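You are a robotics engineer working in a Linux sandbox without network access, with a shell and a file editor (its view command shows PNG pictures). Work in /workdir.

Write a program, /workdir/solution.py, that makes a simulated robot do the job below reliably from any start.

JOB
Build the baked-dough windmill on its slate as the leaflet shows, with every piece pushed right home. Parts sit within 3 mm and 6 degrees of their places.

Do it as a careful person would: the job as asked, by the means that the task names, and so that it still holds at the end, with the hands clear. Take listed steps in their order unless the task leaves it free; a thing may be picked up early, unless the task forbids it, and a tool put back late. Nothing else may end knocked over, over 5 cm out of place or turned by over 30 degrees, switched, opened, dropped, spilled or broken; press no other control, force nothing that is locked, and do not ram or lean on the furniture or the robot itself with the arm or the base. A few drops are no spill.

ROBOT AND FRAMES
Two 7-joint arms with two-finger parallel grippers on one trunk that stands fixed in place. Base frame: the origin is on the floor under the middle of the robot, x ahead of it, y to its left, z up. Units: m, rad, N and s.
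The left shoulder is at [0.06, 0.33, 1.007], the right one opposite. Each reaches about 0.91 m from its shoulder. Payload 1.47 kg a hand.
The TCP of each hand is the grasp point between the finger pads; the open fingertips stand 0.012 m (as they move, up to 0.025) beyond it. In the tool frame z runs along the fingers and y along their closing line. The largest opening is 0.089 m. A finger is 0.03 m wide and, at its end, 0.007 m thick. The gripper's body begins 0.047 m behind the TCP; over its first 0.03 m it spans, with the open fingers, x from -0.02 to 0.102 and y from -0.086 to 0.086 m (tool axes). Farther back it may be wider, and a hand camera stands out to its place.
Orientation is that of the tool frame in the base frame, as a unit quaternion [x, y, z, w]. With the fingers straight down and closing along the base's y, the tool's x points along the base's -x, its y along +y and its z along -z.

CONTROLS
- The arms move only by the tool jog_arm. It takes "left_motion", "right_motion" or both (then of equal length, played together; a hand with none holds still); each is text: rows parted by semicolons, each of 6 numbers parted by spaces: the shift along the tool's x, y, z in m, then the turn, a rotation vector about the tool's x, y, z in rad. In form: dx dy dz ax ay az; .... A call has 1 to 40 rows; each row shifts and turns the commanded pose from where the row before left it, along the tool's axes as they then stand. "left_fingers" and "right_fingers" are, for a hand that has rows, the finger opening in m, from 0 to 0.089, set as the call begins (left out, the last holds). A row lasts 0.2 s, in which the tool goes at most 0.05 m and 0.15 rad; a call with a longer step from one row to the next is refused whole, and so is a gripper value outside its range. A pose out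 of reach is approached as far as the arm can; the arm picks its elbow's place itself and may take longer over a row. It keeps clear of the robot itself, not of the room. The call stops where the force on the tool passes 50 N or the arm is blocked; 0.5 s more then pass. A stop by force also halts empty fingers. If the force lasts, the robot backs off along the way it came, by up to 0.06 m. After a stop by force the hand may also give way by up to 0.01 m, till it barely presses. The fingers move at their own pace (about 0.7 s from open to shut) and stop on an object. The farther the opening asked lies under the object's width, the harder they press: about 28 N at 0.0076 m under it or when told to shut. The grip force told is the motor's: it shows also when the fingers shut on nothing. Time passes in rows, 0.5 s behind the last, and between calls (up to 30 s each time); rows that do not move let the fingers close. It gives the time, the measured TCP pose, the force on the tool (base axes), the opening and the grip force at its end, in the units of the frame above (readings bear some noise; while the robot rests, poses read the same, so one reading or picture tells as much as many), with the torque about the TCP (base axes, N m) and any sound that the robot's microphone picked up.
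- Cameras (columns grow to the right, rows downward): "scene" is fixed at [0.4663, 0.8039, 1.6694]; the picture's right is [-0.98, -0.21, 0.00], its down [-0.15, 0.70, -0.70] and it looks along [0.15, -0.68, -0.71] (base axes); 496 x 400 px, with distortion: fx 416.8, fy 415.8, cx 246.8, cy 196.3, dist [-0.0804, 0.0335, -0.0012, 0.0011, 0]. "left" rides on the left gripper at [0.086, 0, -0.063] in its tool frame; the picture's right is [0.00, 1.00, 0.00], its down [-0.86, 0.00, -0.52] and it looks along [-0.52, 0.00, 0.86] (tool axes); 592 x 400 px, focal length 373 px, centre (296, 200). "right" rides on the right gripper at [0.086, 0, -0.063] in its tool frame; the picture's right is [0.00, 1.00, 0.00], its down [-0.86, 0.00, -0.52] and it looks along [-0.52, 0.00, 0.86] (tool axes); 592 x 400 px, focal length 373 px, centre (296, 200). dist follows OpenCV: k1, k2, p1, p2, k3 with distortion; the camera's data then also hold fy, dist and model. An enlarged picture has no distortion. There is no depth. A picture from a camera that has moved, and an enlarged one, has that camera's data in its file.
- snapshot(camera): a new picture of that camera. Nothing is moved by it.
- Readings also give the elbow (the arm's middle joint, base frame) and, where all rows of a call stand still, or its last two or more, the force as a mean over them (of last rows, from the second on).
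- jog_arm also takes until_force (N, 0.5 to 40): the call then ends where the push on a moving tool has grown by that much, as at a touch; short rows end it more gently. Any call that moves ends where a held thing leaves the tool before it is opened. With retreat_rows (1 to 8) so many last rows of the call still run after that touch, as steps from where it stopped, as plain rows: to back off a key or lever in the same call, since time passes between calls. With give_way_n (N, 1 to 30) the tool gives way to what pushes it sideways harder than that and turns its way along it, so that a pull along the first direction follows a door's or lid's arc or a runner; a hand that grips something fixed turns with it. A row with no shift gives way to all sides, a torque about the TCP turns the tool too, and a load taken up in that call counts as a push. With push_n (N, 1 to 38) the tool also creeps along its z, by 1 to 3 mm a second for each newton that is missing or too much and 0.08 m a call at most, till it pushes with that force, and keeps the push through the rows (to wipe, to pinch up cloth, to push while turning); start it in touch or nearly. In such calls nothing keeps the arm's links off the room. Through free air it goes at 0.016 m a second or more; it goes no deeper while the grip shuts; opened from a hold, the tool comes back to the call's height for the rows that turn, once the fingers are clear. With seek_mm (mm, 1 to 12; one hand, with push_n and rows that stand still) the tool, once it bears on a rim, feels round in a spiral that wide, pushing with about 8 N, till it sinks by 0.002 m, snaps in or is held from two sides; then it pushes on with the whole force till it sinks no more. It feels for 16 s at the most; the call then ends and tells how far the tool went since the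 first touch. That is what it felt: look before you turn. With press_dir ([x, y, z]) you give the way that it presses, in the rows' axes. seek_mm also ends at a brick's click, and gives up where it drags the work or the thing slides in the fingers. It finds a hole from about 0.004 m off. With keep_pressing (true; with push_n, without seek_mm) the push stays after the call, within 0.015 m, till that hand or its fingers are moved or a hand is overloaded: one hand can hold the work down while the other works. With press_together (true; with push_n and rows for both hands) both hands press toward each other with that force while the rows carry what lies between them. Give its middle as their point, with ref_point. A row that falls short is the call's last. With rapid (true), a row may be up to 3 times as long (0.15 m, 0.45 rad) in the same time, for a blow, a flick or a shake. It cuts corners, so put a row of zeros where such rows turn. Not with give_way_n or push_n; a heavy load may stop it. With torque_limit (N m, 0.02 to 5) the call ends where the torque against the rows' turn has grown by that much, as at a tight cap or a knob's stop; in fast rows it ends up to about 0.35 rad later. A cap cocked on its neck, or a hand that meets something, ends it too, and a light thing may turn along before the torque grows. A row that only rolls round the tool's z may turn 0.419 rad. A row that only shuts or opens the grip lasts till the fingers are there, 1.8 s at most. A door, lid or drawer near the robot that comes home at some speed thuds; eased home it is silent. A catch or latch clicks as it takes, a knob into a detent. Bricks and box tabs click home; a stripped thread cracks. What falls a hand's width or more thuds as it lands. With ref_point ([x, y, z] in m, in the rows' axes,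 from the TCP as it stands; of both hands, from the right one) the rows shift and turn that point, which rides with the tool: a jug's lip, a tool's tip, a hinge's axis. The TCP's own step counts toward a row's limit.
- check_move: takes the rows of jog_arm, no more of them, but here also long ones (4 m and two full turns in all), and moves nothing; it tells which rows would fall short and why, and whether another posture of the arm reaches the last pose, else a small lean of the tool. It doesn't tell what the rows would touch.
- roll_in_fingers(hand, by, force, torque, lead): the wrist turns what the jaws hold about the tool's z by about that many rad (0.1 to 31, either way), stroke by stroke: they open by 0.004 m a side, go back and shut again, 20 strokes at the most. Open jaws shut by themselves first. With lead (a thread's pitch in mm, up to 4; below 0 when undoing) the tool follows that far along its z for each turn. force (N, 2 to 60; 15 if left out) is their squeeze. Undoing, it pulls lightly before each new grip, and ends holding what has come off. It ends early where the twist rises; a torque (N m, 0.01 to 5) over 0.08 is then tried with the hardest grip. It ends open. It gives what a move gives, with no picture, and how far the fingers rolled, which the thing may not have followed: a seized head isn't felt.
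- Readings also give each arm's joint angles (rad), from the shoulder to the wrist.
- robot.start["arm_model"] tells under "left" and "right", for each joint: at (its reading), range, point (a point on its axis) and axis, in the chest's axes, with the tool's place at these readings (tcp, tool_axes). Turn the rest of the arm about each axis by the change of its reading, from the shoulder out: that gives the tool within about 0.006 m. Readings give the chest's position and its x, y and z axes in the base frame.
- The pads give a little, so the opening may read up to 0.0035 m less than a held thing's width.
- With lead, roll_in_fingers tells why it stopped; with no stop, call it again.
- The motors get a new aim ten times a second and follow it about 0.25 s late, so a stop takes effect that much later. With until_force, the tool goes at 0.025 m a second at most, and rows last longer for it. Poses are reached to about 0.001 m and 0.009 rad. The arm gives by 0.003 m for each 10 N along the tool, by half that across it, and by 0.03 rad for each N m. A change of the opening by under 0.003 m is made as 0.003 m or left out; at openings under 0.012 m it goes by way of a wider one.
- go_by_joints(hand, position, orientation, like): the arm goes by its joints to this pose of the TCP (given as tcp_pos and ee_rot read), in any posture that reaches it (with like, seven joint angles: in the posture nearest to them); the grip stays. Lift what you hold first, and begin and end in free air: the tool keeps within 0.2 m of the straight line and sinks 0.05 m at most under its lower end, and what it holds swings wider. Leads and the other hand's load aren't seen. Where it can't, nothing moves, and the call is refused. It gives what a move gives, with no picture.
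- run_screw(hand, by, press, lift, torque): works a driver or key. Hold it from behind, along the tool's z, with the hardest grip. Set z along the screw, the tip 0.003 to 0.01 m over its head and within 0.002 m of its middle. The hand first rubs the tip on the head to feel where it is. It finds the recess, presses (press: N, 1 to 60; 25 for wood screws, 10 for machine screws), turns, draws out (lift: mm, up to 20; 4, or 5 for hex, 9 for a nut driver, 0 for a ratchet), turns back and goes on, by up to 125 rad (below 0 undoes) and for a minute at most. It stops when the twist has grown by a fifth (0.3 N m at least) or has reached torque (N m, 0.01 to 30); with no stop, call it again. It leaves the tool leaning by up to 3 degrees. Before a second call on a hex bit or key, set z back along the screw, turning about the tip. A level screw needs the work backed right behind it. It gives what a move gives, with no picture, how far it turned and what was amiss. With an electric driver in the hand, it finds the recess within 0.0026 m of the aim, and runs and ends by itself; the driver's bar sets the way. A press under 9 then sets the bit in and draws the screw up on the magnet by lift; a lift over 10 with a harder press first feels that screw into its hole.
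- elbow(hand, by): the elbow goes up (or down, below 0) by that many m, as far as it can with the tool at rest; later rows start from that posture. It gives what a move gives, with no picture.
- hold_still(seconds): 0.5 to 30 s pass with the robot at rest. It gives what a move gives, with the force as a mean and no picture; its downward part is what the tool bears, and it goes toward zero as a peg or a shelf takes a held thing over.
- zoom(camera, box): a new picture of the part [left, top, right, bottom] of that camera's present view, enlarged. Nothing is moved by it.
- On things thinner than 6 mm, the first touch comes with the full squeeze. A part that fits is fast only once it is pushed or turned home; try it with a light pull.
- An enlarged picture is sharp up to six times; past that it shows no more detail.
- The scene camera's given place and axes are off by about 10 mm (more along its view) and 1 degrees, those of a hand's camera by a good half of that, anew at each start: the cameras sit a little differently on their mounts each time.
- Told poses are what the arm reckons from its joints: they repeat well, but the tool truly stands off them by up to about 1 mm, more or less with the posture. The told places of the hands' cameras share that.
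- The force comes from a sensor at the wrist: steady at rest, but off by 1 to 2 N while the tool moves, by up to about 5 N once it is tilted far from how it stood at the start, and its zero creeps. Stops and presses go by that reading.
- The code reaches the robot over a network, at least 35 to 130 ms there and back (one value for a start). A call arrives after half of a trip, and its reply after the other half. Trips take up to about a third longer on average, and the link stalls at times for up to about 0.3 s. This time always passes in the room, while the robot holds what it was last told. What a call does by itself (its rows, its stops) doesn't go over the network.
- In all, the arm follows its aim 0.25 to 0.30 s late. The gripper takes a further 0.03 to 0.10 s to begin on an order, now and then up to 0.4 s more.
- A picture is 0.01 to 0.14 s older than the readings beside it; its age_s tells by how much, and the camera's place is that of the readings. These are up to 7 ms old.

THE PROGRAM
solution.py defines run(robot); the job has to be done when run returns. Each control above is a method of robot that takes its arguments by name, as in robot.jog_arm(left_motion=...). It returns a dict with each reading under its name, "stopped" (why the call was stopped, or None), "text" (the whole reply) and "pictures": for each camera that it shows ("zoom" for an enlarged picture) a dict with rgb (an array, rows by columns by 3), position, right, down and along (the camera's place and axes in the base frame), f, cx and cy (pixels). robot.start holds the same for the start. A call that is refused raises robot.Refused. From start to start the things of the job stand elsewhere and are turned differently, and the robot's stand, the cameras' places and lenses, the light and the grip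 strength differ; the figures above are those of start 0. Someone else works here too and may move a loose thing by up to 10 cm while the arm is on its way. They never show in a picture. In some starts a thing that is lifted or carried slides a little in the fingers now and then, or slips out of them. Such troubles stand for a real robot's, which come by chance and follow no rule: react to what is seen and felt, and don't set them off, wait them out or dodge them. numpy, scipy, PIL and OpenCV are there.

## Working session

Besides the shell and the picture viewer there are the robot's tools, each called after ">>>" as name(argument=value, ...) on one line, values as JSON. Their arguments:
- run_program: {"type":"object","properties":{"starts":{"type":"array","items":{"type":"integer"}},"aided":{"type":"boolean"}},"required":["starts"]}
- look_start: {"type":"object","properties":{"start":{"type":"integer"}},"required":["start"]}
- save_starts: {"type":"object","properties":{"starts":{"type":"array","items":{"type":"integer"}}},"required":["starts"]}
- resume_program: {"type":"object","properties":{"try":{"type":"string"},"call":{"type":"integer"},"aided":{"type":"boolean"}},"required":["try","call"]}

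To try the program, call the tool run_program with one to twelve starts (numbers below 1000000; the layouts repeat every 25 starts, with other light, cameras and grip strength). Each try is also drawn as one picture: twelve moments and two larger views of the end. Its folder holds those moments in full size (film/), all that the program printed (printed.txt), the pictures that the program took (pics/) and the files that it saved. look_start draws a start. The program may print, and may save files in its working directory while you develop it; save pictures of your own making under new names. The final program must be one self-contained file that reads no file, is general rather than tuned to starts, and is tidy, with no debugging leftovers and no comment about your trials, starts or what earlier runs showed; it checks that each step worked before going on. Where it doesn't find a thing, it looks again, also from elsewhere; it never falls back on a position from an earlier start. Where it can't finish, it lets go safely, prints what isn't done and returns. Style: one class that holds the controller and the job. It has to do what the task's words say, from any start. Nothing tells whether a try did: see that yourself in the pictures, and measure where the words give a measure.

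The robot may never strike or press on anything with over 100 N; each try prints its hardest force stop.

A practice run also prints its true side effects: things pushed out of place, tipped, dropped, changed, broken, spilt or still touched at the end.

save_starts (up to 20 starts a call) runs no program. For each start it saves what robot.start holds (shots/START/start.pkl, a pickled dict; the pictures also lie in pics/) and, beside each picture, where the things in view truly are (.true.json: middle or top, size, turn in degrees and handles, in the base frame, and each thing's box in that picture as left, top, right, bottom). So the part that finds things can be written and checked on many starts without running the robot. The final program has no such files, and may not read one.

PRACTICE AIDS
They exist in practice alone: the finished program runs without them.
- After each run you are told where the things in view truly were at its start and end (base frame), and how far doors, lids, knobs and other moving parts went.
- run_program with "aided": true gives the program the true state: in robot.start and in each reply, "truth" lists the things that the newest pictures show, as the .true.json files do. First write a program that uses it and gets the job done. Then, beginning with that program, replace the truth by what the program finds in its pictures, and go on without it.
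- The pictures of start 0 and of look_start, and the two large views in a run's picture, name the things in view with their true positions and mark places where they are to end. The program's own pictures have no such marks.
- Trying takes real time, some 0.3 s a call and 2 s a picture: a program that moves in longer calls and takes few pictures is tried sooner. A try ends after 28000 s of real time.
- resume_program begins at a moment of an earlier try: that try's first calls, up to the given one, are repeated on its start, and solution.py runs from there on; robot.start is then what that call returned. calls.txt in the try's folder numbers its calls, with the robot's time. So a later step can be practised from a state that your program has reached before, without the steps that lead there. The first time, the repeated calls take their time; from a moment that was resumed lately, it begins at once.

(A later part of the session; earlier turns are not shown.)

```bash
cd /workdir; sed -n 255,470p src/g_main.py
```

```text
        hand = 'right' if self.load('left') else 'left'
        for lost in (False, True):
            if lost:
                self.find_base()
            self.park(OTHER[hand])
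            views = [view for heading in (-70, 70) for view in self.overview(hand, self.base.frame[:3, 3], heading, 20)]
            frame, self.base.mark, _ = refine(views, self.base.form, self.base.frame, FLAT, (24, 12, 8, 5, 3, 2), self.screens(self.base))
            if self.base.mark > FOUND:
                return self.base_at(levelled(frame, self.base.frame[2, 3]))
        raise RuntimeError('the base does not look as it should')

    def base_at(self, frame):
        """Notes a new pose of the base, and takes what is built on it along."""
        for thing in self.built[1:]:
            thing.frame = frame @ inv(self.base.frame) @ thing.frame
        self.base.frame = frame

    def calibrate(self, hand):
        """Finds from the base and the fingers how a camera truly sits and how it shows the dough."""
        start, form, lens = self.base.frame, self.base.form, self.lenses[hand]
        views = [view for wrist in (-1.3, 0, 1.3) for view in self.overview(hand, start[:3, 3], distance=0.31, wrist=wrist)]
        spread = np.concatenate([[8 * MM] * 3, [0.015] * 3, [10 * MM, 10 * MM, 2 * MM, 0.002, 0.002, 0.05], *[[0.5 * MM] * 3 + [0.001] * 3] * len(views)])

        def placing(numbers):
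            back, frame = inv(pose(numbers[:3], numbers[3:6])), nudged(start, start[:3, 3], numbers[6:12])
            slips = numbers[12:].reshape(-1, 2, 3)
            return [back @ inv(view.told @ pose(*slip)) @ frame for view, slip in zip(views, slips)] + [back @ inv(CAMERA)] * len(views)

        numbers, frame = np.zeros(len(spread)), start
        for reaches, own in (((32, 12, 8, 6), []), ((5, 3, 2), []), ((8, 6, 4, 3), views), ((2, 1.5), views)):
            seen = [sighting(view, form, frame, view.screens) for view in views]
            numbers = adjust(seen + [finger_sighting(view) for view in own], placing, spread, reaches, numbers)
            lens.mount, frame = pose(numbers[:3], numbers[3:6]), nudged(start, start[:3, 3], numbers[6:12])
        self.base.mark = agreement(seen, placing(numbers))[0]
        if len(views) < 2 or self.base.mark < FOUND:
            lens.mount = np.eye(4)
            raise RuntimeError(f'the {hand} camera does not show the base where it should be')
        lens.dough = np.median(np.vstack([rgb[colours == 'brown'] for rgb, colours in (colours_seen(v, form, frame, []) for v in views)]), axis=0)
        if hand == HANDS[0]:
            self.base_at(levelled(frame, start[2, 3]))
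        lens.shift = (self.base.frame - frame)[:3, 3]
        views[1].told = shifted(views[1].told, lens.shift)
        return views[1:2]

    def scan(self, hand):
        """Pictures of a hand's half of the board, from above and from aslant."""
        side, views = SIDE[hand], []
        for back, out, heading, slant in ((0.19, 0.08, 0, 0), (0.1, 0.3, 60, 45), (0, 0.31, 0, 0), (0.18, 0.35, 0, 0), (0.12, 0.27, -70, 45)):
            views += self.overview(hand, self.base.frame[:3, 3] + [-back, out * side, -0.02], heading * side, slant)
        self.park(hand)
        return views

    def survey(self):
        """Calibrates both cameras and finds everything."""
        views = []
        for hand in HANDS:
            self.park(hand)
        self.find_base()
        for hand in HANDS:
            views += self.calibrate(hand) + self.scan(hand)
        self.board.form, self.board.frame = find_board(views, self.base.frame[:2, 3], TABLE + 0.012)
        self.find_rack(views)
        self.find_pieces(views)
        self.tell_apart(*self.pieces[:2])

    def find_rack(self, views):
        kind, spots = self.rack.kind, self.spots(grain(self.rack.form))
        self.rack.frame = None
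        spots = spots[np.all([np.isclose(self.ground(spots + 0.08 * way), on_board(spots)) for way in SPHERE[240:260, :2]], axis=0)]
        frames = lying(kind.form, headings(kind, np.eye(4)), spots, on_board)
        self.rack.frame = levelled(search(views, kind, frames, FLAT, self.screens() + [(self.base.form, self.base.frame, MM)])[0][1], TABLE + 0.026)

    def find_pieces(self, views):
        for thing in sorted(self.pieces, key=lambda t: PLAINEST_FIRST.index(t.name)):
            usual = {'doorstep': thing.kind.stances, 'axle': [upright(X)]}.get(thing.name, [np.eye(4)])
            self.hunt(thing, views, usual, self.spots(grain(thing.form)))

    def spots(self, step, around=None, within=np.inf):
        """A grid over the board and the table beside it."""
        corners = apply(self.board.frame, self.board.form.corners)[:, :2]
        spots = spots_within(corners.min(axis=0) - [0.05, 0.1], corners.max(axis=0) + [0.03, 0.1], step).reshape(-1, 2)
        return spots if around is None else spots[length(spots - around[:2]) < within]

    def hunt(self, thing, views, stances, spots):
        """Finds a piece that lies in one of some stances, or stands in the rack, at one of some spots."""
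        kind, others = thing.kind, self.screens(thing)
        spots = likely_spots(views, kind.form, spots, self.ground, others)
        racked = np.isclose(self.ground(spots), self.rack.frame[2, 3])
        turns, fits = np.vstack([headings(kind, stance) for stance in stances]), []
        loose = spots if thing.frame is not None else spots[~racked]
        if len(loose):
            fits += search(views, kind, lying(kind.form, turns, loose, self.ground), FREE if len(stances) > 1 else FLAT, others)
        if kind.sunk is not None and racked.any():
            frames = lying(kind.form, headings(kind, np.eye(4)), spots[racked], self.ground)
            frames[:, 2, 3] = self.rack.frame[2, 3] - kind.sunk * MM
            fits += search(views, kind, frames, FLAT, others)
        thing.mark, thing.frame = max(fits, key=lambda fit: fit[0], default=(0, pose([*spots[0], TABLE])))
        return thing.mark > FOUND

    def hand_for(self, place):
        return 'left' if place[1] > 0 else 'right'

    def study(self, thing, field):
        """Pictures of the place of a piece from three sides."""
        place = self.middle(thing)
        hand, views = self.hand_for(place), []
        self.park(OTHER[hand])
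        for heading, slant in ((70, 45), (0, 0), (-70, 45)):
            if self.aim(hand, [place], 0.28, slanting(heading, slant), but=[thing]):
                views.append(self.look(hand, place, field))
        return views

    def tell_apart(self, one, other):
        """Looks two pieces of the same outline in the face, and swaps them if they were taken for each other."""
        margin = 0
        for thing, rival in ((one, other), (other, one)):
            hand, costs = self.hand_for(self.middle(thing)), 4 * np.abs(np.abs(SPHERE @ thing.frame[:3, 1]) - 0.7) + 4 * (SPHERE[:, 2] + 0.7) ** 2
            if self.aim(hand, apply(thing.frame, box(40, 8, (10, 40)) * MM), 0.28, costs, but=[thing]):
                views = [self.look(hand, self.middle(thing), 0.15)]
                own, swapped = (refine(views, t.form, thing.frame, NEARLY, (4, 2), self.screens(thing))[1] for t in (thing, rival))
                margin += own - swapped
        if margin < 0:
            one.frame, other.frame = other.frame, one.frame

    def seek(self, thing):
        """Finds a piece anew: where it was, then near there, then anywhere."""
        kind = thing.kind
        for within in (0, 0.14, np.inf):
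            last = thing.frame
            if within:
                views = self.study(thing, 0.32) if within < 1 else self.scan('left') + self.scan('right')
                if within > 1:
                    self.find_rack(views)
                self.hunt(thing, views, kind.stances, self.spots(grain(kind.form), self.middle(thing), within))
            views, place, others = self.study(thing, 0.2), self.middle(thing), self.screens(thing)
            if views:
                frame, mark, _ = refine(views, kind.form, thing.frame, NEARLY, (5, 3, 2, 1.5), others)
                fits = [(mark * colouring(views, kind.form, frame, others) + 0.08, frame)]
                for stances, bonus in (([np.eye(4)], 0.06), (kind.stances, 0.03), (list(map(upright, directions(60))), 0)):
                    self.hunt(thing, views, stances, self.spots(grain(kind.form) * 0.7, place, 0.025))
                    fits.append((thing.mark + bonus, thing.frame))
                thing.mark, thing.frame = max(fits, key=lambda fit: fit[0])
                thing.studied = thing.mark > FOUND
                if thing.studied:
                    return
            thing.frame = last
        raise RuntimeError(f'the {thing.name} is not to be seen')

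    def settled(self, thing):
        """The pose of a piece; where it nearly rests flat or stands in a hole, made so."""
        kind, frame = thing.kind, thing.frame
        ups = (np.array([np.eye(4), *kind.stances])[:, None] @ kind.alike)[..., 2, :3].reshape(-1, 3) @ frame[:3, :3].T
        up = ups[ups[:, 2].argmax()]
        frame = nudged(frame, self.middle(thing), np.append(np.zeros(3), turn_of(upright(up))))
        feet = apply(frame, kind.form.feet)
        lifts = [(self.ground(feet[:, :2]) - feet[:, 2]).max()]
        if kind.sunk is not None and frame[2, 2] > 0.999:
            lifts.append(self.ground(frame[:2, 3]) - kind.sunk * MM - frame[2, 3])
        lift = min(lifts, key=abs)
        return shifted(frame, Z * lift) if up[2] > np.cos(6 * DEG) and abs(lift) < 4 * MM else thing.frame

    def spot(self, thing, views):
        """Checks in new pictures that a piece is where it was, and takes its place from them."""
        frame, mark, count = refine(views, thing.form, self.settled(thing), NEARLY, (7, 5, 3, 2), self.screens(thing))
        if mark > FOUND:
            thing.frame = frame
        elif count > 30 and (mark < FOUND / 2 or not thing.studied):
            self.lose(thing, 'does not show where it was')

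    def lose(self, thing, trouble):
        thing.mark, thing.studied = 0, False
        raise RuntimeError(f'the {thing.name} {trouble}')

    def register(self, views, about, things, leeways, sweep, last=None):
        """Fits the mill, and things that each have some leeway, to pictures from one hand and then from the other.

        Gives how the mill seems moved to the first hand, the things' poses, marks for the mill and for each thing, and
        the fitted numbers, from which a later fit may go on.
        """
        mill = [t for t in self.built if not any(t is thing for thing in things)]
        pivots, sizes, spread = [], [], [MISTOLD, 1.3 * MISTOLD]
        for thing, leeway in zip(things, leeways):
            axes, squash, turns = np.eye(3), 1, leeway[3:]
            if thing.hand:
                axes, squash = self.tool(thing.hand)[:3, :3].T, min(1, self.opening(thing.hand) / thing.width)
                turns = turns * min(1, thing.form.radius / 0.045) ** 1.5
            if thing.kind.wheel:
                axis = thing.frame[:3, 2]
                across = unit(np.cross(axes[1] if thing.hand else Z, axis))
                axes, turns = (across, np.cross(axis, across), axis), [*turns[:2], 2.5 * MM / thing.form.radius]
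            pivots.append(framed(self.middle(thing), *axes))
            sizes.append(np.array([squash ** -0.3, squash, squash ** -0.3, 1]))
            spread += [leeway[:3], turns, 0.006 + (1 - squash) * np.array([0.15, 0.3])]
        spread = np.concatenate(spread)

        def placed(numbers, sized=True):
            moved = nudged(np.eye(4), about, numbers[:6])
            return [moved] + [(pivot if thing.hand else moved @ pivot) @ pose(row[:3], row[3:6])
                              @ (np.diag(size + [row[6], row[7], row[6], 0]) if sized else np.eye(4)) @ inv(pivot) @ thing.frame
                              for thing, row, pivot, size in zip(things, numbers[12:].reshape(-1, 8), pivots, sizes)]

        def cameras(numbers):
            return [camera(view) if view.hand == views[0].hand else nudged(camera(view), about, numbers[6:12]) for view in views]

        def placing(numbers):
            backs = inv(np.array(cameras(numbers)))
            return [back @ frame for frame in placed(numbers) for back in backs]

        numbers = expected = last.numbers if last else np.zeros(len(spread))
        for reaches, together in (((28, 6), True), ((sweep, 6, 4), False), ((3, 2, 2), False))[bool(last):]:
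            moved, *frames = placed(numbers)
            posed = [(t, moved @ t.frame) for t in mill] + list(zip(things, placed(numbers, False)[1:]))
            rest = self.screens(*self.built, *things)
            seen = [[] for _ in range(1 + len(things))]
            for view, eye in zip(views, cameras(numbers)):
                back = camera(view) @ inv(eye)
```

```bash
cd /workdir; sed -n 470,675p src/g_main.py
```

```text
                back = camera(view) @ inv(eye)
                screens = [(form, frame if form is view.screens[0][0] else back @ frame, margin) for form, frame, margin in view.screens + rest]
                sights = [sighting(view, t.form, back @ frame, screens + [(u.form, back @ f, -0.7 * MM if u is self.base else 0.5 * MM) for u, f in posed if u is not t])
                          for t, frame in posed]
                joined = [i for i, (t, _) in enumerate(posed) if i < len(mill) or (together and not t.hand)]
                seen[0].append(merged(view, [(sights[i], posed[i][0].frame) for i in joined]))
                for i in range(len(mill), len(posed)):
                    seen[1 + i - len(mill)].append(merged(view, []) if i in joined else sights[i])
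            numbers = adjust(sum(seen, []), placing, spread / (4 if last else 1), reaches, numbers, expected)
        shown = np.array(placing(numbers)).reshape(-1, len(views), 4, 4)
        moved, *frames = placed(numbers, False)
        return SimpleNamespace(moved=moved, frames=frames, marks=[agreement(*pair)[0] for pair in zip(seen, shown)], numbers=numbers, start=things[0].frame)

    def watch(self, hand, thing, rim):
        """Sets the other hand to see a held piece and a place, about along the closing line; gives the hands that see them."""
        skin = apply(thing.frame, thing.form.skin)
        lead = skin[np.argsort(length(skin - rim))[:len(skin) // 3]].mean(axis=0)
        points = [*(rim + 0.008 * SPHERE[::50] * [1, 1, 0] + [0, 0, 2 * MM]), *(lead + 0.008 * SPHERE[::50])]
        own = unit(rim - (self.tool(hand) @ CAMERA)[:3, 3])
        costs = 4 * np.maximum(0.8 - np.abs(SPHERE @ self.tool(hand)[:3, 1]), 0) + 2 * (SPHERE @ own) ** 2 + 2 * (SPHERE[:, 2] + 0.5) ** 2
        return [hand, OTHER[hand]] if self.aim(OTHER[hand], points, 0.33, costs, but=[thing]) else [hand]

    # ------------------------------------------------------------ choosing holds

    def station(self, thing, frame, rise, cloud):
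        """What each hold costs each hand at a pose of a piece that is entered or left by a rise; at first only as bounds."""
        grips, frames, up = holds(thing.kind), frame @ thing.kind.alike, unit(rise)
        heads = frames[:, None] @ grips.heads
        floor = max((apply(frame, thing.form.corners) @ up).min(), self.ground(apply(frame, thing.form.middle)[:2]) if up[2] > 0.9 else -np.inf)
        dips = np.full(heads.shape[:2], -floor)
        for width in set(grips.spans):
            dips[:, grips.spans == width] += (up @ heads[:, grips.spans == width, :3, :3] @ gripper(*openings(width)).corners.T).min(axis=-1)
        gaps = np.float32(2 * (up @ frames[:, :3] @ grips.tools[:, :, 3].T + dips[:, grips.group]))
        hopeful = heads[..., :3, 3] @ up + dips > -0.025
        efforts = np.full((2, *hopeful.shape), np.inf, np.float32)
        efforts[:, hopeful] = self.efforts(heads[hopeful], rise)
        return SimpleNamespace(grips=grips, frames=frames, rise=rise, cloud=cloud, gaps=gaps, efforts=efforts, exact=np.zeros(gaps.shape, bool),
                               least=(efforts[..., grips.group] + crowding(gaps)).min(axis=1), seat=None)

    def efforts(self, tools, rise):
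        poses = np.vstack([tools, tools @ BACK_OFF, shifted(tools, rise)])
        slant = 0.3 * np.arccos(np.clip(-tools[:, :3, 2] @ unit(rise), -1, 1)) + 3 * np.maximum((tools @ CAMERA)[:, :3, 2] @ unit(rise) + 0.2, 0)
        return [effort(self.arms[hand], poses, 0.03).reshape(3, -1).max(axis=0) + slant for hand in HANDS]

    def best_turn(self, station, side, hold):
        return (station.efforts[side, :, station.grips.group[hold]] + crowding(station.gaps[:, hold])).argmin()

    def probe(self, station, side, hold):
        """Makes the cost of a hold at a station exact; tells whether it was so already."""
        grips, turn = station.grips, self.best_turn(station, side, hold)
        if station.exact[turn, hold]:
            return True
        tool, form = station.frames[turn] @ grips.tools[hold], gripper(*openings(grips.widths[hold]))
        gap = np.inf
        for frame, slack in ((tool, 0), (tool @ at_mm(0, 0, -18), 0), (tool @ at_mm(0, 0, -40), MM), (tool @ BACK_OFF, 8 * MM),
                             (shifted(tool, station.rise / 2), 0), (shifted(tool, station.rise), MM)):
            if gap > -3 * MM:
                gap = min(gap, nearness(form, frame, station.cloud) - slack)
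                station.gaps[turn, hold] = min(station.gaps[turn, hold], self.headroom(form, frame) - slack)
        kin = np.flatnonzero(grips.group == grips.group[hold])
        station.gaps[turn, kin] = np.minimum(station.gaps[turn, kin], np.where(station.exact[turn, kin], np.inf,
                                                                              gap + length((grips.tools[kin] - grips.tools[hold])[:, :3, 3])))
        station.exact[turn, hold] = True
        station.least[:, kin] = (station.efforts[:, :, grips.group[hold], None] + crowding(station.gaps[:, kin])).min(axis=1)
        return False

    def link(self, source, target, worst=np.inf):
        """The cheapest hold that serves at two stations, or None."""
        grips, best, probes = source.grips, None, 0
        untried = grips.costs.copy()
        while probes < 3000:
            totals = untried + source.least + target.least
            side, hold = np.unravel_index(totals.argmin(), totals.shape)
            if totals[side, hold] >= (best.cost - 0.05 - 0.002 * probes if best else worst):
                break
            cost, exact = totals[side, hold], False
            while not exact and cost < totals[side, hold] + 1:
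                exact = all(self.probe(end, side, hold) for end in sorted((source, target), key=lambda end: -end.least[side, hold]))
                cost, probes = grips.costs[side, hold] + source.least[side, hold] + target.least[side, hold], probes + 1
            if exact:
                untried[side, hold] = np.inf
                start, goal = (end.frames[self.best_turn(end, side, hold)] for end in (source, target))
                if cost < (best.cost if best else worst) and all(np.isfinite(self.efforts((frame @ grips.tools[hold])[None], end.rise)[side])
                                                                 for frame, end in ((start, source), (goal, target))):
                    best = SimpleNamespace(cost=cost, hand=HANDS[side], tool=grips.tools[hold], width=grips.widths[hold],
                                           kin=(side, grips.group == grips.group[hold]),
                                           start=start, rise=source.rise, goal=goal, target=target)
        return best

    def free_spots(self, thing, count):
        """Places with the most room round them: on the board, or else on the table at its ends."""
        spots, depth = self.spots(0.01), apply(self.board.frame, self.board.form.corners)[:, 0]
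        heights = self.ground(spots)
        level = np.all([self.ground(spots + 0.6 * thing.form.radius * way) == heights for way in SPHERE[240:260, :2]], axis=0)
        spots = spots[level & (heights <= self.board.frame[2, 3]) & (np.abs(spots[:, 0] - depth.mean()) < np.ptp(depth) / 2 - 0.02)]
        room = KDTree(np.vstack([self.cloud(thing, self.board)[::3, :2], self.reserved])).query(spots)[0] - thing.form.radius
        merit, chosen = np.minimum(room, 0.05) - 0.05 * length(spots - [0.52, 0]) + 2 * (self.ground(spots) - TABLE), []
        while len(chosen) < count and (room > 0.008).any():
            chosen.append(spots[np.where(room > 0.008, merit, -1).argmax()])
            room[length(spots - chosen[-1]) < 0.13] = 0
        return chosen

    def seat_station(self, thing, seat):
        goal = seat.parent.frame @ seat.place
        station = self.station(thing, goal, goal[:3, 2] * (seat.depth + HOVER), self.near(goal[:3, 3], thing))
        station.seat = seat
        return station

    def near(self, place, but):
        cloud = self.cloud(but)
        return cloud[length(cloud - place) < 0.3]

    def rests(self, thing):
        """Stations at which a piece may be set down to be taken anew: on a free spot, or with its tab in a free slot."""
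        kind, stations = thing.kind, []
        for spot in self.free_spots(thing, 3):
            cloud = self.near([*spot, TABLE], thing)
            for stance in kind.steady:
                folds = np.sum(kind.alike[:, :3, :3] @ stance[2, :3] @ stance[2, :3] > 0.999)
                for turn in spin(Z, np.arange(0, 360 / folds, 30)) @ stance @ pose(-kind.form.middle):
                    height = self.ground(spot) - apply(turn, kind.form.corners)[:, 2].min()
                    stations.append(self.station(thing, shifted(turn, [*spot, height]), Z * LIFT, cloud))
        for (x, y), turn in product(((0, -11), (-72, -70), (72, -70)), (0, 180)) if kind.sunk == 0 else ():
            place = at_mm(x, y, 0) @ spin(Z, turn)
            if nearness(kind.form, self.base.frame @ place, self.cloud(thing, self.base)) > 3 * MM:
                stations.append(self.seat_station(thing, SimpleNamespace(parent=self.base, place=place, depth=9 * MM)))
        return stations

    def route(self, thing, seat):
        """The hold with which to take a piece: to its seat, or to a rest from which it can get there."""
        ideal = seat.parent.frame @ seat.place
        off = apply(inv(ideal), self.middle(thing)) - thing.form.middle
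        rise = ideal[:3, 2] * (seat.depth + HOVER - off[2]) if length(off[:2]) < 6 * MM and abs(off[2]) < seat.depth else Z * LIFT
        source, target = self.station(thing, thing.frame, rise, self.near(self.middle(thing), thing)), self.seat_station(thing, seat)
        best = self.link(source, target)
        if not best or best.cost > 6:
            rests, worst = self.rests(thing), best.cost - 1 if best else 20
            for rest in sorted(rests, key=lambda r: least_between(source, r) + least_between(r, target))[:25]:
                second = self.link(rest, target, min(worst, 2 * worst - least_between(source, rest)))
                first = second and self.link(source, rest, 2 * worst - second.cost)
                if first:
                    best, worst = first, (first.cost + second.cost) / 2
            if not best:
                lasts = [rest for rest in sorted(rests, key=lambda r: least_between(r, target))[:25] if self.link(rest, target)]
                order = sorted(rests, key=lambda r: least_between(source, r) + min([least_between(r, last) for last in lasts], default=np.inf))
                best = next(filter(None, (self.link(source, rest) for rest in order[:25] if lasts)), None)
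        if not best:
            self.lose(thing, 'offers no hold that takes it to its seat')
        return best

    def route_aside(self, thing):
        """The hold with which to take a piece to a free spot."""
        source, best = self.station(thing, thing.frame, Z * LIFT, self.near(self.middle(thing), thing)), None
        for rest in sorted(self.rests(thing), key=lambda r: least_between(source, r))[:25]:
            best = not rest.seat and self.link(source, rest, best.cost if best else np.inf) or best
        if not best:
            self.lose(thing, 'offers no hold that takes it out of the way')
        return best

    # ------------------------------------------------------------ handling

    def pick(self, thing, plan):
        """Takes a piece up."""
        hand, wide = plan.hand, openings(plan.width)[0] * MM
        self.park(OTHER[hand])
        if self.drift(hand) > 0.5:
            self.park(hand)
        self.travel(hand, plan.start @ plan.tool @ BACK_OFF, wide)
        self.spot(thing, [self.look(hand)])
        goal = nearest_alike(thing.kind, thing.frame, plan.start) @ plan.tool
        self.glide(hand, goal @ at_mm(0, 0, -45))
        if not self.glide(hand, goal, 4 * MM, until_force=5):
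            if length((self.tool(hand) - goal)[:3, 3]) > 3.5 * MM:
                self.lose(thing, 'could not be reached by the fingers')
            self.glide(hand, shifted(self.tool(hand), Z * MM))
        self.move(hand, opening=plan.width + 1.5 * MM)
        self.move(hand, opening=plan.width - (2 if thing.kind.wheel else 3 if plan.width < 0.01 else 4) * MM, rest=3)
        if not self.gripping(hand) or abs(self.opening(hand) - plan.width + MM) > 3 * MM:
            self.lose(thing, 'is not between the fingers')
        thing.hand, thing.width, thing.studied = hand, plan.width, False
        thing.grasp = shifted(inv(plan.tool), (inv(self.tool(hand)) @ goal)[:3, 3] * [1, 0, 1])
        self.glide(hand, shifted(self.tool(hand), plan.rise), 6 * MM, rest=1)

    def let_go(self, hand):
        """Opens the fingers and draws them back."""
        thing = self.load(hand)
        if thing:
            thing.hand = None
        self.move(hand, opening=openings(thing.width)[0] * MM if thing else self.opening(hand) + PLAY * MM, rest=3)
        self.move(hand, np.vstack([straight(self.tool(hand), self.tool(hand) @ at_mm(0, 0, -24), 8 * MM),
                                   straight(self.tool(hand) @ at_mm(0, 0, -24), self.tool(hand) @ BACK_OFF)]))

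    def set_down(self, thing, goal):
        hand = thing.hand
        self.travel(hand, shifted(goal, Z * LIFT) @ inv(thing.grasp))
        self.glide(hand, shifted(goal, Z * 12 * MM) @ inv(thing.grasp))
        self.glide(hand, shifted(goal, -Z * 4 * MM) @ inv(thing.grasp), 2 * MM, until_force=3)
        self.let_go(hand)
        thing.frame = goal

    def slides(self, views, thing):
        """The likeliest poses of a piece that may have slid between the fingers."""
        pivot = self.tool(thing.hand) @ pose(Z * 0.012)
        moves = RANDOM.normal(size=(3000, 6)) * SLID
        fits = search(views, thing.kind, pivot @ pose(moves[:, :3], moves[:, 3:]) @ inv(pivot) @ thing.frame, [MM] * 3 + [0.02] * 3, self.screens(thing))
        return [frame for _, frame in fits[:2] if np.any(np.greater(offset(thing.kind, frame, thing.frame), (2 * MM, 3 * DEG)))]
```

```bash
cd /workdir; cat src/c_parts.py; cat dev/hooks.py
```

```text
# ---------------------------------------------------------------- the kit
# Every piece is drawn as it is mounted: z points away from its seat, y to the back of the mill.

TABLE = 0.74
HOLE = 10.5
TOWER = np.array([0, 25, 0]) * MM


def tab(colour):
    return solid(np.vstack([box(30, 8, (0, -6.5)), box(27, 6, (-9, -9))]), colour)


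def slot(x, y, z=0, across=False):
    wide, deep = (4.6, 15.6) if across else (15.6, 4.6)
    return block((x - wide, x + wide), (y - deep, y + deep), (z - HOLE, z))


def bore(x, y, radius, z=0, depth=HOLE):
    return turned([(radius, z - depth), (radius, z)], centre=(x, y))


def rounded(wide, deep, radius):
    arc = ring(radius, 0, 24)[:, :2]
    return arc + np.sign(arc) * (np.array([wide, deep]) / 2 - radius)


def wall(wide, patches):
    return shape([block(wide - 0.8, 7.6, (0, 51.8), 'brown'), tab('brown')] + [slab(p, 1, (-4.1, 4.1), 'dark') for p in patches])


def window(x):
    return [(x - 7, 20), (x + 7, 20), (x - 7, 36), (x + 7, 36)]


def fence():
    pickets = [slab([(x - 3.4, 0), (x + 3.4, 0), (x - 3.4, 29), (x + 3.4, 29), (x, 33.6)], 1, (-3.6, 3.6), 'gold')
               for x in np.arange(-25, 26, 12.5)]
    return shape([block(61, 8, (0, 6), 'gold'), block(61, 5.5, (18.2, 25), 'gold'), tab('gold')] + pickets)


def peg(wide, foot, colour):
    return turned([(wide / 2, foot), (wide / 2, foot + 8.5), (wide / 2 - 1.5, foot + 11)], colour, 4)


def storey(foot, socket, wide, colour):
    return shape([turned([(foot / 2 - 0.2, 0.2), (foot / 2 - 4.1, 29.8)], colour, 8), peg(wide, 29.8, colour)],
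                 [block(socket + 1.2, socket + 1.2, (0.2, 12))])


def roof():
    dome = turned([(28, 0), (28, 29.8), (20, 41), (10, 48)], 'dark', 8)
    fan = slab(ring(18, 0, 16, (62, 30))[:, :2], 0, (-6, 6), 'brown', ragged=True)
    return shape([dome, block(14, (28, 59.6), (9.2, 23), 'dark'), fan],
                 [block(23.2, 23.2, (0, 12)), block(11.2, (-28, 16), (14.4, 25.6)), bore(0, 0, 4.5, 48, 15)],
                 [np.insert(ring(half, 0, 4, (0, 20))[:, :2], 1, -28.4, axis=1) for half in (6.4, 7.7)])


def sail(colour):
    solids, holes = [turned([(15.8, 0.1), (15.8, 9.9)], colour, 32), block(196, 7.5, (1.8, 8.2), colour)], [block(11.2, 11.2, (0.1, 9.9))]
    for s in (-1, 1):
        solids.append(block((31 * s, 97 * s), (0, 28.8 * s), (2.8, 7.2), colour))
        holes += [block((s * x, s * (x + 8.8)), (s * y, s * (y + 8.8)), (2.8, 7.2)) for x in 34.8 + 12.45 * np.arange(5) for y in (4.3, 16.7)]
    return shape(solids, holes)


def piece(form, folds, grips, flips=False, sunk=None, wheel=False):
    """A kind of piece: its shape, the turns that leave it alike, where it may be held, how deep its foot goes into a hole.

    A wheel is small and held by its round rim, so only its square hole shows how it is turned.
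    """
    alike = spin(Z, np.arange(folds) * 360 / folds)
    if flips:
        alike = np.vstack([alike, alike @ pose(form.middle) @ spin(X, 180) @ pose(-form.middle)])
    return SimpleNamespace(form=form, alike=alike, grips=grips, sunk=sunk, wheel=wheel, stances=stances(form, alike), steady=stances(form, alike, 0.17), holds=None)


def grip(axis, xs, ys, zs, cost=0.0, turns=(0,)):
    """Two opposite faces of a box that the pads may press, closing along an axis."""
    return [SimpleNamespace(axis=axis, corners=box(xs, ys, zs) * MM, cost=cost, turn=spin(Z, t)) for t in turns]


def kit():
    door = [(-12, 2), (12, 2)] + [(12 * np.cos(a), 28 + 12 * np.sin(a)) for a in np.linspace(0, np.pi, 9)]
    base = shape([slab(rounded(236, 176, 16), 2, (-12, 0), 'brown'), block(250, 190, (-22, -12), 'slate')],
                 [slot(0, y) for y in (61, -11, -25)] + [slot(x, 25, across=True) for x in (-36, 36)]
                 + [slot(x, -70) for x in (-72, 72)] + [bore(-90, 30, 9.6), bore(90, 58, 15.6), bore(90, -2, 15.6)], spacing=3)
    step = shape([block(35.5, (-11.6, 7.6), (0, 6.6), 'gold'), block(35.5, (-3.6, 7.6), (6.6, 13.4), 'gold'), tab('gold')],
                 lines=[box(35.8, (-3.6, 7.8), (6.8, 7))[[0, 2, 6, 4]]], spacing=1.5)
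    sack = shape([turned([(13, 0), (15, 3), (15, 23), (13, 26.5), (5, 33.5)], 'flour'), turned([(7.2, 33.5), (7.2, 37)], 'dark', 16),
                  turned([(5, 36), (10.5, 42.8)], 'flour', 16, ragged=True)], spacing=1.5)
    sheaf = shape([turned([(9, 0), (9, 30)], 'brown'), turned([(10.5, 30), (10.5, 33)], 'dark'), turned([(9, 33), (15, 55)], 'brown'),
                   turned([(16, 55), (19.5, 62), (20, 70), (12, 73)], 'gold', 16, ragged=True)], spacing=1.5)
    finial = shape([turned([(4, 0), (4, 14)], 'gold', 16), turned([(4, 14), (8.5, 18), (8.5, 26.5), (2, 36)], 'gold')], spacing=1)
    deck = shape([turned([(28, -9), (31, -5), (31, 0)], 'gold', 4), turned([(59.8, 0), (59.8, 7)], 'gold', 8), peg(36, 7, 'gold')],
                 lines=[ring(r, 7.4, 8) for r in (54.5, 57.5)], spacing=2.5)
    axle = shape([turned([(3.5, -42), (4.9, -39.5), (4.9, 51.5), (3.5, 54)], 'brown', 4), block(17.6, 17.6, (0.2, 11.8), 'brown')], spacing=1.5)
    cap = shape([turned([(13, 0.2), (13, 9.8)], 'brown', 32)], [block(11.2, 11.2, (0.2, 9.8))], spacing=1)
    wide_wall = grip(1, 78, 8, (0, 52)) + grip(0, 80, 6, (0, 52), 1.0)
    hub = grip(1, 1, 32, (0, 10)) + grip(1, 1, 32, (0, 10), 0.3, (-60, -45, -30, -15, 15, 30, 45, 60))
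    return {
        'base': piece(base, 1, []),
        'rack': piece(shape([block(208, 199, (-14, 0), 'wood')], spacing=4), 2, []),
        'two-window wall': piece(wall(80, [window(-18), window(18)]), 2, wide_wall, sunk=0),
        'door wall': piece(wall(80, [door]), 2, wide_wall, sunk=0),
        'one-window wall': piece(wall(63, [window(0)]), 2, grip(1, 60, 8, (0, 52)) + grip(0, 62.8, 6, (0, 52), 1.0), sunk=0),
        'flour sack': piece(sack, 24, grip(1, 1, 30, (3, 23))),
        'doorstep': piece(step, 1, grip(0, 36, (-8, 7), (0, 12)) + grip(1, 34, (-12, 8), (0, 6), 0.3)
                          + grip(2, 27, (-2, 3), (-9, 14), 0.6), sunk=0),
        'wheat sheaf': piece(sheaf, 24, grip(1, 1, 39.5, (58, 71)) + grip(1, 1, 18, (2, 29), 0.5), sunk=HOLE),
        'picket fence': piece(fence(), 2, grip(1, 56, 7.5, (0, 29)) + grip(0, 62, 6, (0, 24), 1.0), sunk=0),
        'gallery deck': piece(deck, 4, grip(1, 34, 36, (7, 15.5)) + grip(1, 56, 62, (-5, 0), 1.5)),
        'large storey': piece(storey(72, 36, 30, 'brown'), 4, grip(1, 28, 30, (30, 38.5)) + grip(1, 26, 71, (1, 12), 1.5)),
        'medium storey': piece(storey(64, 30, 25, 'brown'), 4, grip(1, 23, 25, (30, 38.5)) + grip(1, 23, 63, (1, 12), 1.5)),
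        'small storey': piece(storey(56, 25, 22, 'brown'), 4, grip(1, 20, 22, (30, 38.5)) + grip(1, 20, 55, (1, 12), 1.5)),
        'roof': piece(roof(), 1, grip(0, 56, 23, (0, 30))),
        'finial': piece(finial, 24, grip(1, 1, 17, (18, 27)), sunk=HOLE),
        'axle': piece(axle, 4, grip(1, 16, 18, (0, 12)), flips=True),
        'dark sail': piece(sail('dark'), 2, hub),
        'light sail': piece(sail('gold'), 2, hub),
        'hub cap': piece(cap, 4, grip(1, 1, 26, (0, 10), 0, range(0, 90, 15)), flips=True, wheel=True),
    }


def leaflet():
    """The pieces in their order: each with what carries it, its seat on that, and how far (mm) it goes in or down along a wall."""
    across = spin(Z, 90)
    return [('two-window wall', 'base', at_mm(0, 61.5, 0), 9), ('door wall', 'base', at_mm(0, -11.5, 0), 9),
            ('one-window wall', 'base', at_mm(-36.3, 25, 0) @ across, 52), ('one-window wall', 'base', at_mm(36.3, 25, 0) @ across, 52),
            ('flour sack', 'base', at_mm(90, 58, -HOLE), HOLE), ('flour sack', 'base', at_mm(90, -2, -HOLE), HOLE),
            ('doorstep', 'base', at_mm(0, -25, 0), 52), ('wheat sheaf', 'base', at_mm(-90, 30, -HOLE), HOLE),
            ('picket fence', 'base', at_mm(-72, -70, 0), 9), ('picket fence', 'base', at_mm(72, -70, 0), 9),
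            ('gallery deck', 'base', at_mm(0, 25, 52), 9), ('large storey', 'gallery deck', at_mm(0, 0, 7), 11),
            ('medium storey', 'large storey', at_mm(0, 0, 30), 11), ('small storey', 'medium storey', at_mm(0, 0, 30), 11),
            ('roof', 'small storey', at_mm(0, 0, 30), 11), ('finial', 'roof', at_mm(0, 0, 34.6), 14),
            ('axle', 'roof', at_mm(0, -28, 20) @ spin(X, 90), 42), ('dark sail', 'axle', at_mm(0, 0, 12), 42),
            ('light sail', 'axle', at_mm(0, 0, 22) @ across, 32), ('hub cap', 'axle', at_mm(0, 0, 32), 22)]


# ======== DEV HOOKS
import pickle, time, traceback, base64, zlib
np.set_printoptions(precision=1, suppress=True, linewidth=200)
TN={'little flour sack':'flour sack','large tower storey':'large storey','medium tower storey':'medium storey','small tower storey':'small storey','dark windmill roof':'roof','windmill base':'base','square axle':'axle','hub ring':'hub cap','dark sail cross-arm':'dark sail','light sail cross-arm':'light sail','slotted drying block':'rack'}
CFG=globals().get('CFG',{}); TRIES=CFG.get('tries',TRIES)
class Spy:
    def __init__(s,robot,n=0):
        s.r=robot; s.n=n; s.start=robot.start; s.Refused=robot.Refused; s.truth=robot.start.get('truth',[]); s.t=robot.start['time_s']
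    def __getattr__(s,name):
        f=getattr(s.r,name)
        def call(**kw):
            s.n+=1
            try: out=f(**kw)
            except s.Refused as e: LOG('REFUSED',name,e); raise
            s.t=out.get('time_s',s.t)
            if out.get('pictures') and 'truth' in out: s.truth=out['truth']
            h='left' if 'left_motion' in kw else 'right'
            if out.get('stopped') or 'until_force' in kw: LOG('STOP' if out.get('stopped') else 'free',(out['stopped'] or '')[:CFG.get('cut',0)] if 'as much as was asked' in (out['stopped'] or '') else out['stopped'] or '',np.array(out[h+'_tcp_pos'])*1000,'F',out[h+'_force'],'M',out[h+'_moment'])
            extra=[l for l in out.get('text','').split('\n') if l and not l.startswith(('left_','right_','chest','time_s','left joints','right joints','stopped'))] if name in('jog_arm','go_by_joints') else []
            if extra: LOG('TEXT',extra)
            return out
        return call
SPY=None; T0=time.time(); DEPTH=[0]
def LOG(*a):
    with open('log.txt','a') as f: print(f'{SPY.n:4d} {SPY.t:5.0f}s '+' '*DEPTH[0],*a,file=f)
def state_of(w):
    al=[w.base,w.rack,w.board]+w.pieces
    return dict(things=[{k:v for k,v in vars(t).items() if k not in('kind','form')} for t in al],board=None if w.board.form is None else w.board.form.corners,lenses={h:dict(vars(l)) for h,l in w.lenses.items()},
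                now={k:v for k,v in w.now.items() if k not in('pictures','truth','arm_model')},built=[next(i for i,t in enumerate(al) if t is b) for b in w.built],n=SPY.n if SPY else 0,arms=w.arms,truth=SPY.truth if SPY else [])
def restore(w,s):
    al=[w.base,w.rack,w.board]+w.pieces
    for t,d in zip(al,s['things']): vars(t).update(d)
    if s['board'] is not None: w.board.form=shape([solid(s['board']/MM,'board')],spacing=6)
    for h,l in s['lenses'].items(): vars(w.lenses[h]).update(l)
    w.built=[al[i] for i in s['built']]; w.arms=s['arms']
def dump(w,tag,**kw):
    pickle.dump(dict(state_of(w),**kw),open(f's{SPY.n:04d}_{tag}.pkl','wb'))
def vinfo(views): return [v.info for v in views]
def idx(w,t): return next(i for i,x in enumerate([w.base,w.rack,w.board]+w.pieces) if x is t)
def vs_truth(w,t):
    if t.frame is None: return ''
    c=[(length(w.middle(t)-x['centre']),x) for x in SPY.truth if TN.get(x['name'],x['name'])==t.name]
    if not c: return ''
    x=min(c,key=lambda a:a[0])[1]
    bt=[y for y in SPY.truth if y['name']=='windmill base']; d=w.middle(w.base)-bt[0]['centre'] if bt and t is not w.base else 0
    return f"err {(w.middle(t)-x['centre']-d)*1000} y{np.degrees(np.arctan2(t.frame[1,0],t.frame[0,0])):.1f}/{x['yaw']:.0f} t{np.degrees(np.arccos(np.clip(t.frame[2,2],-1,1))):.1f}/{x['tilt']}"
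def wrap(name,before=None,after=None):
    f=getattr(Windmill,name)
    def g(w,*a,**k):
        t=time.process_time(); b=before(w,*a,**k) if before else None; DEPTH[0]+=1
        try: r=f(w,*a,**k)
        except RuntimeError as e: DEPTH[0]-=1; LOG('!!',name,e); raise
        DEPTH[0]-=1
        if after: after(w,r,b,f'[{time.process_time()-t:.1f}s]',*a,**k)
        return r
    setattr(Windmill,name,g)
def a_look(w,v,b,t,hand,*a,**k): v.info=dict(n=SPY.n,hand=hand,place=w.tool(hand)[:3,3]-w.lenses[hand].shift,opening=v.opening,other=w.tool(OTHER[hand]),oo=w.opening(OTHER[hand]))
wrap('look',None,a_look)
wrap('find_base',None,lambda w,r,b,t:LOG('base',w.base.frame[:3,3],vs_truth(w,w.base),t))
wrap('calibrate',lambda w,h:dump(w,'cal'),lambda w,r,b,t,h:LOG('calibrated',h,w.lenses[h].mount[:3,3]*1000,turn_of(w.lenses[h].mount)*1000,w.lenses[h].shift*1000,vs_truth(w,w.base),t))
def b_hunt(w,th,views,st,sp):
    if th.name=='gallery deck' and th.frame is None: dump(w,'survey',views=vinfo(views),truth0=SPY.start.get('truth'))
    elif th.frame is not None: dump(w,'hunt',views=vinfo(views),i=idx(w,th),stances=st,spots=sp)
wrap('hunt',b_hunt,lambda w,r,b,t,th,*a:LOG('hunt',th.name,round(th.mark,2),w.middle(th)*1000,vs_truth(w,th),t))
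wrap('tell_apart',lambda w,a,b:a.frame,lambda w,r,b,t,a,o:LOG('tell_apart swapped',a.frame is not b,vs_truth(w,a)))
wrap('seek',lambda w,th:LOG('seek',th.name))
def b_spot(w,th,views): dump(w,'spot',views=vinfo(views),i=idx(w,th)); return th.frame
wrap('spot',b_spot,lambda w,r,b,t,th,v:LOG('spot',th.name,round(refine(v,th.form,th.frame,NEARLY,(),w.screens(th))[1],2),'moved',np.array(offset(th.kind,th.frame,b))*[1000,57.3],vs_truth(w,th),t))
LAST=[0]
def b_reg(w,views,about,things,leeways,*a):
    if LAST[0]!=SPY.n: LAST[0]=SPY.n; dump(w,'reg',views=vinfo(views),i=[idx(w,t) for t in things],args=(about,leeways,*a))
def a_reg(w,r,b,t,views,about,things,*a):
    moved,frames,marks=r.moved,r.frames,r.marks; o=f'reg{len(views)}/{a[1] if len(a)==2 else "t"} mill {marks[0]:.2f} {(apply(moved,about)-about)*1000}{np.degrees(turn_of(moved))}'
    for th,f,m in zip(things,frames,marks[1:]):
        g=f if th.hand else inv(moved)@f; R=w.tool(th.hand)[:3,:3] if th.hand else np.eye(3)
        o+=f' | {th.name} {m:.2f} {(apply(g,th.form.middle)-w.middle(th))@R*1000}{np.degrees(turn_of(g@inv(th.frame)))@R} '+vs_truth(w,SimpleNamespace(**dict(vars(th),frame=inv(moved)@f)))
    LOG(o)
wrap('register',b_reg,a_reg)
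def b_route(w,th,seat,*a,**k): dump(w,'route',i=idx(w,th))
wrap('route',b_route,lambda w,p,b,t,th,*a,**k:LOG('route',th.name,p.hand,'final' if p.target.seat is a[0] else 'SLOT' if p.target.seat else 'REST',round(p.cost,2),'w',round(p.width*1000),'z src',(p.start@p.tool)[:3,2].round(2).tolist(),'dst',(p.goal@p.tool)[:3,2].round(2).tolist(),t))
wrap('pick',None,lambda w,r,b,t,th,p:LOG('picked',r,'o',w.opening(p.hand),'F',w.now[p.hand+'_finger_force'],t))
def b_let(w,h):
    th=w.load(h); LOG('let go',th and th.name,w.now[h+'_force'],w.now['stopped'] and 'by force',th and w.middle(th)*1000)
wrap('let_go',b_let)
wrap('watch',None,lambda w,r,b,t,h,*a:LOG('watch',r,(w.tool(OTHER[h])@CAMERA)[:3,2],t))
wrap('verify',None,lambda w,r,b,t,th,*a:LOG('VERIFIED',th.name,vs_truth(w,th),'local',apply(inv(w.base.frame),w.middle(th))*1000))
def b_mount(w,name,*a):
    dump(w,'mount'); LOG('==== MOUNT',name,f'real {time.time()-T0:.0f}')
    if len(w.built)-1>=CFG.get('stop',99): raise SystemExit
wrap('mount',b_mount)
for nm in ('travel','insert','set_down'): wrap(nm)
wrap('check_base',lambda w:LOG('check_base'),lambda w,r,b,t:LOG('base',round(w.base.mark,2),w.base.frame[:3,3]*1000,round(w.askew(),1),vs_truth(w,w.base),t))
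wrap('swivel',lambda w,c:(dump(w,'swivel'),LOG('SWIVEL',c*1000)))
wrap('route_aside',None,lambda w,p,b,t,th:LOG('aside',th.name,p.hand,round(p.cost,2),apply(p.goal,th.form.middle)*1000,t))
for nm in ('put_away','abandon'): wrap(nm,lambda w,t,nm=nm:LOG(nm,t.name))
def a_sight(w,r,b,t,eyes,th,*a,**k):
    if not r: return LOG('short NONE')
    e=w.short_of(th,r); LOG('short',e[:3]*1000,np.degrees(e[3:]),np.array(r.marks)*10,'home',(r.home@th.grasp)[:3,3]*1000,t)
wrap('felt',None,lambda w,r,b,t,h:LOG('felt',r.tolist(),w.tool(h)[:3,3]*1000))
wrap('slide_in',None,lambda w,r,b,t,*a:LOG('slide_in',r))
wrap('sight',None,a_sight)
_mount=Windmill.mount
def soft_mount(w,name,*a):
    try: _mount(w,name,*a)
    except RuntimeError as e:
        if name not in CFG.get('optional',()): raise
        print('SKIPPED',name); w.finish()
Windmill.mount=soft_mount
def run(robot):
    global SPY
    sts=[pickle.loads(zlib.decompress(base64.b64decode(x))) for x in CFG.get('states',[])]
    st=min(sts,key=lambda x:abs(x['now']['time_s']-robot.start['time_s'])) if sts and robot.start['time_s']>1 else None
    SPY=Spy(robot,st['n'] if st else 0)
    if st: SPY.start=dict(robot.start,**st['now'],arm_model=None,pictures={h:dict(f=l['focal']) for h,l in st['lenses'].items()}); globals()['arm_model']=lambda s,h: st['arms'][h]
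    w=Windmill(SPY)
    if st:
        restore(w,st); w.survey=lambda:None; full=leaflet(); mount=w.mount; skip=[1+max([i for i,l in enumerate(full) if any(b.name==l[0] for b in w.built) and (i==0 or full[i-1][0]!=l[0] or sum(b.name==l[0] for b in w.built)>1)],default=-1)]
        def m(*a):
            if skip[0]: skip[0]-=1
            else: mount(*a)
        w.mount=m
    try: w.build()
    except SystemExit: pass
    except Exception: LOG(traceback.format_exc()); print(traceback.format_exc()[-600:])
    LOG('END',len(w.built)-1,f'real {time.time()-T0:.0f}'); dump(w,'end')
```

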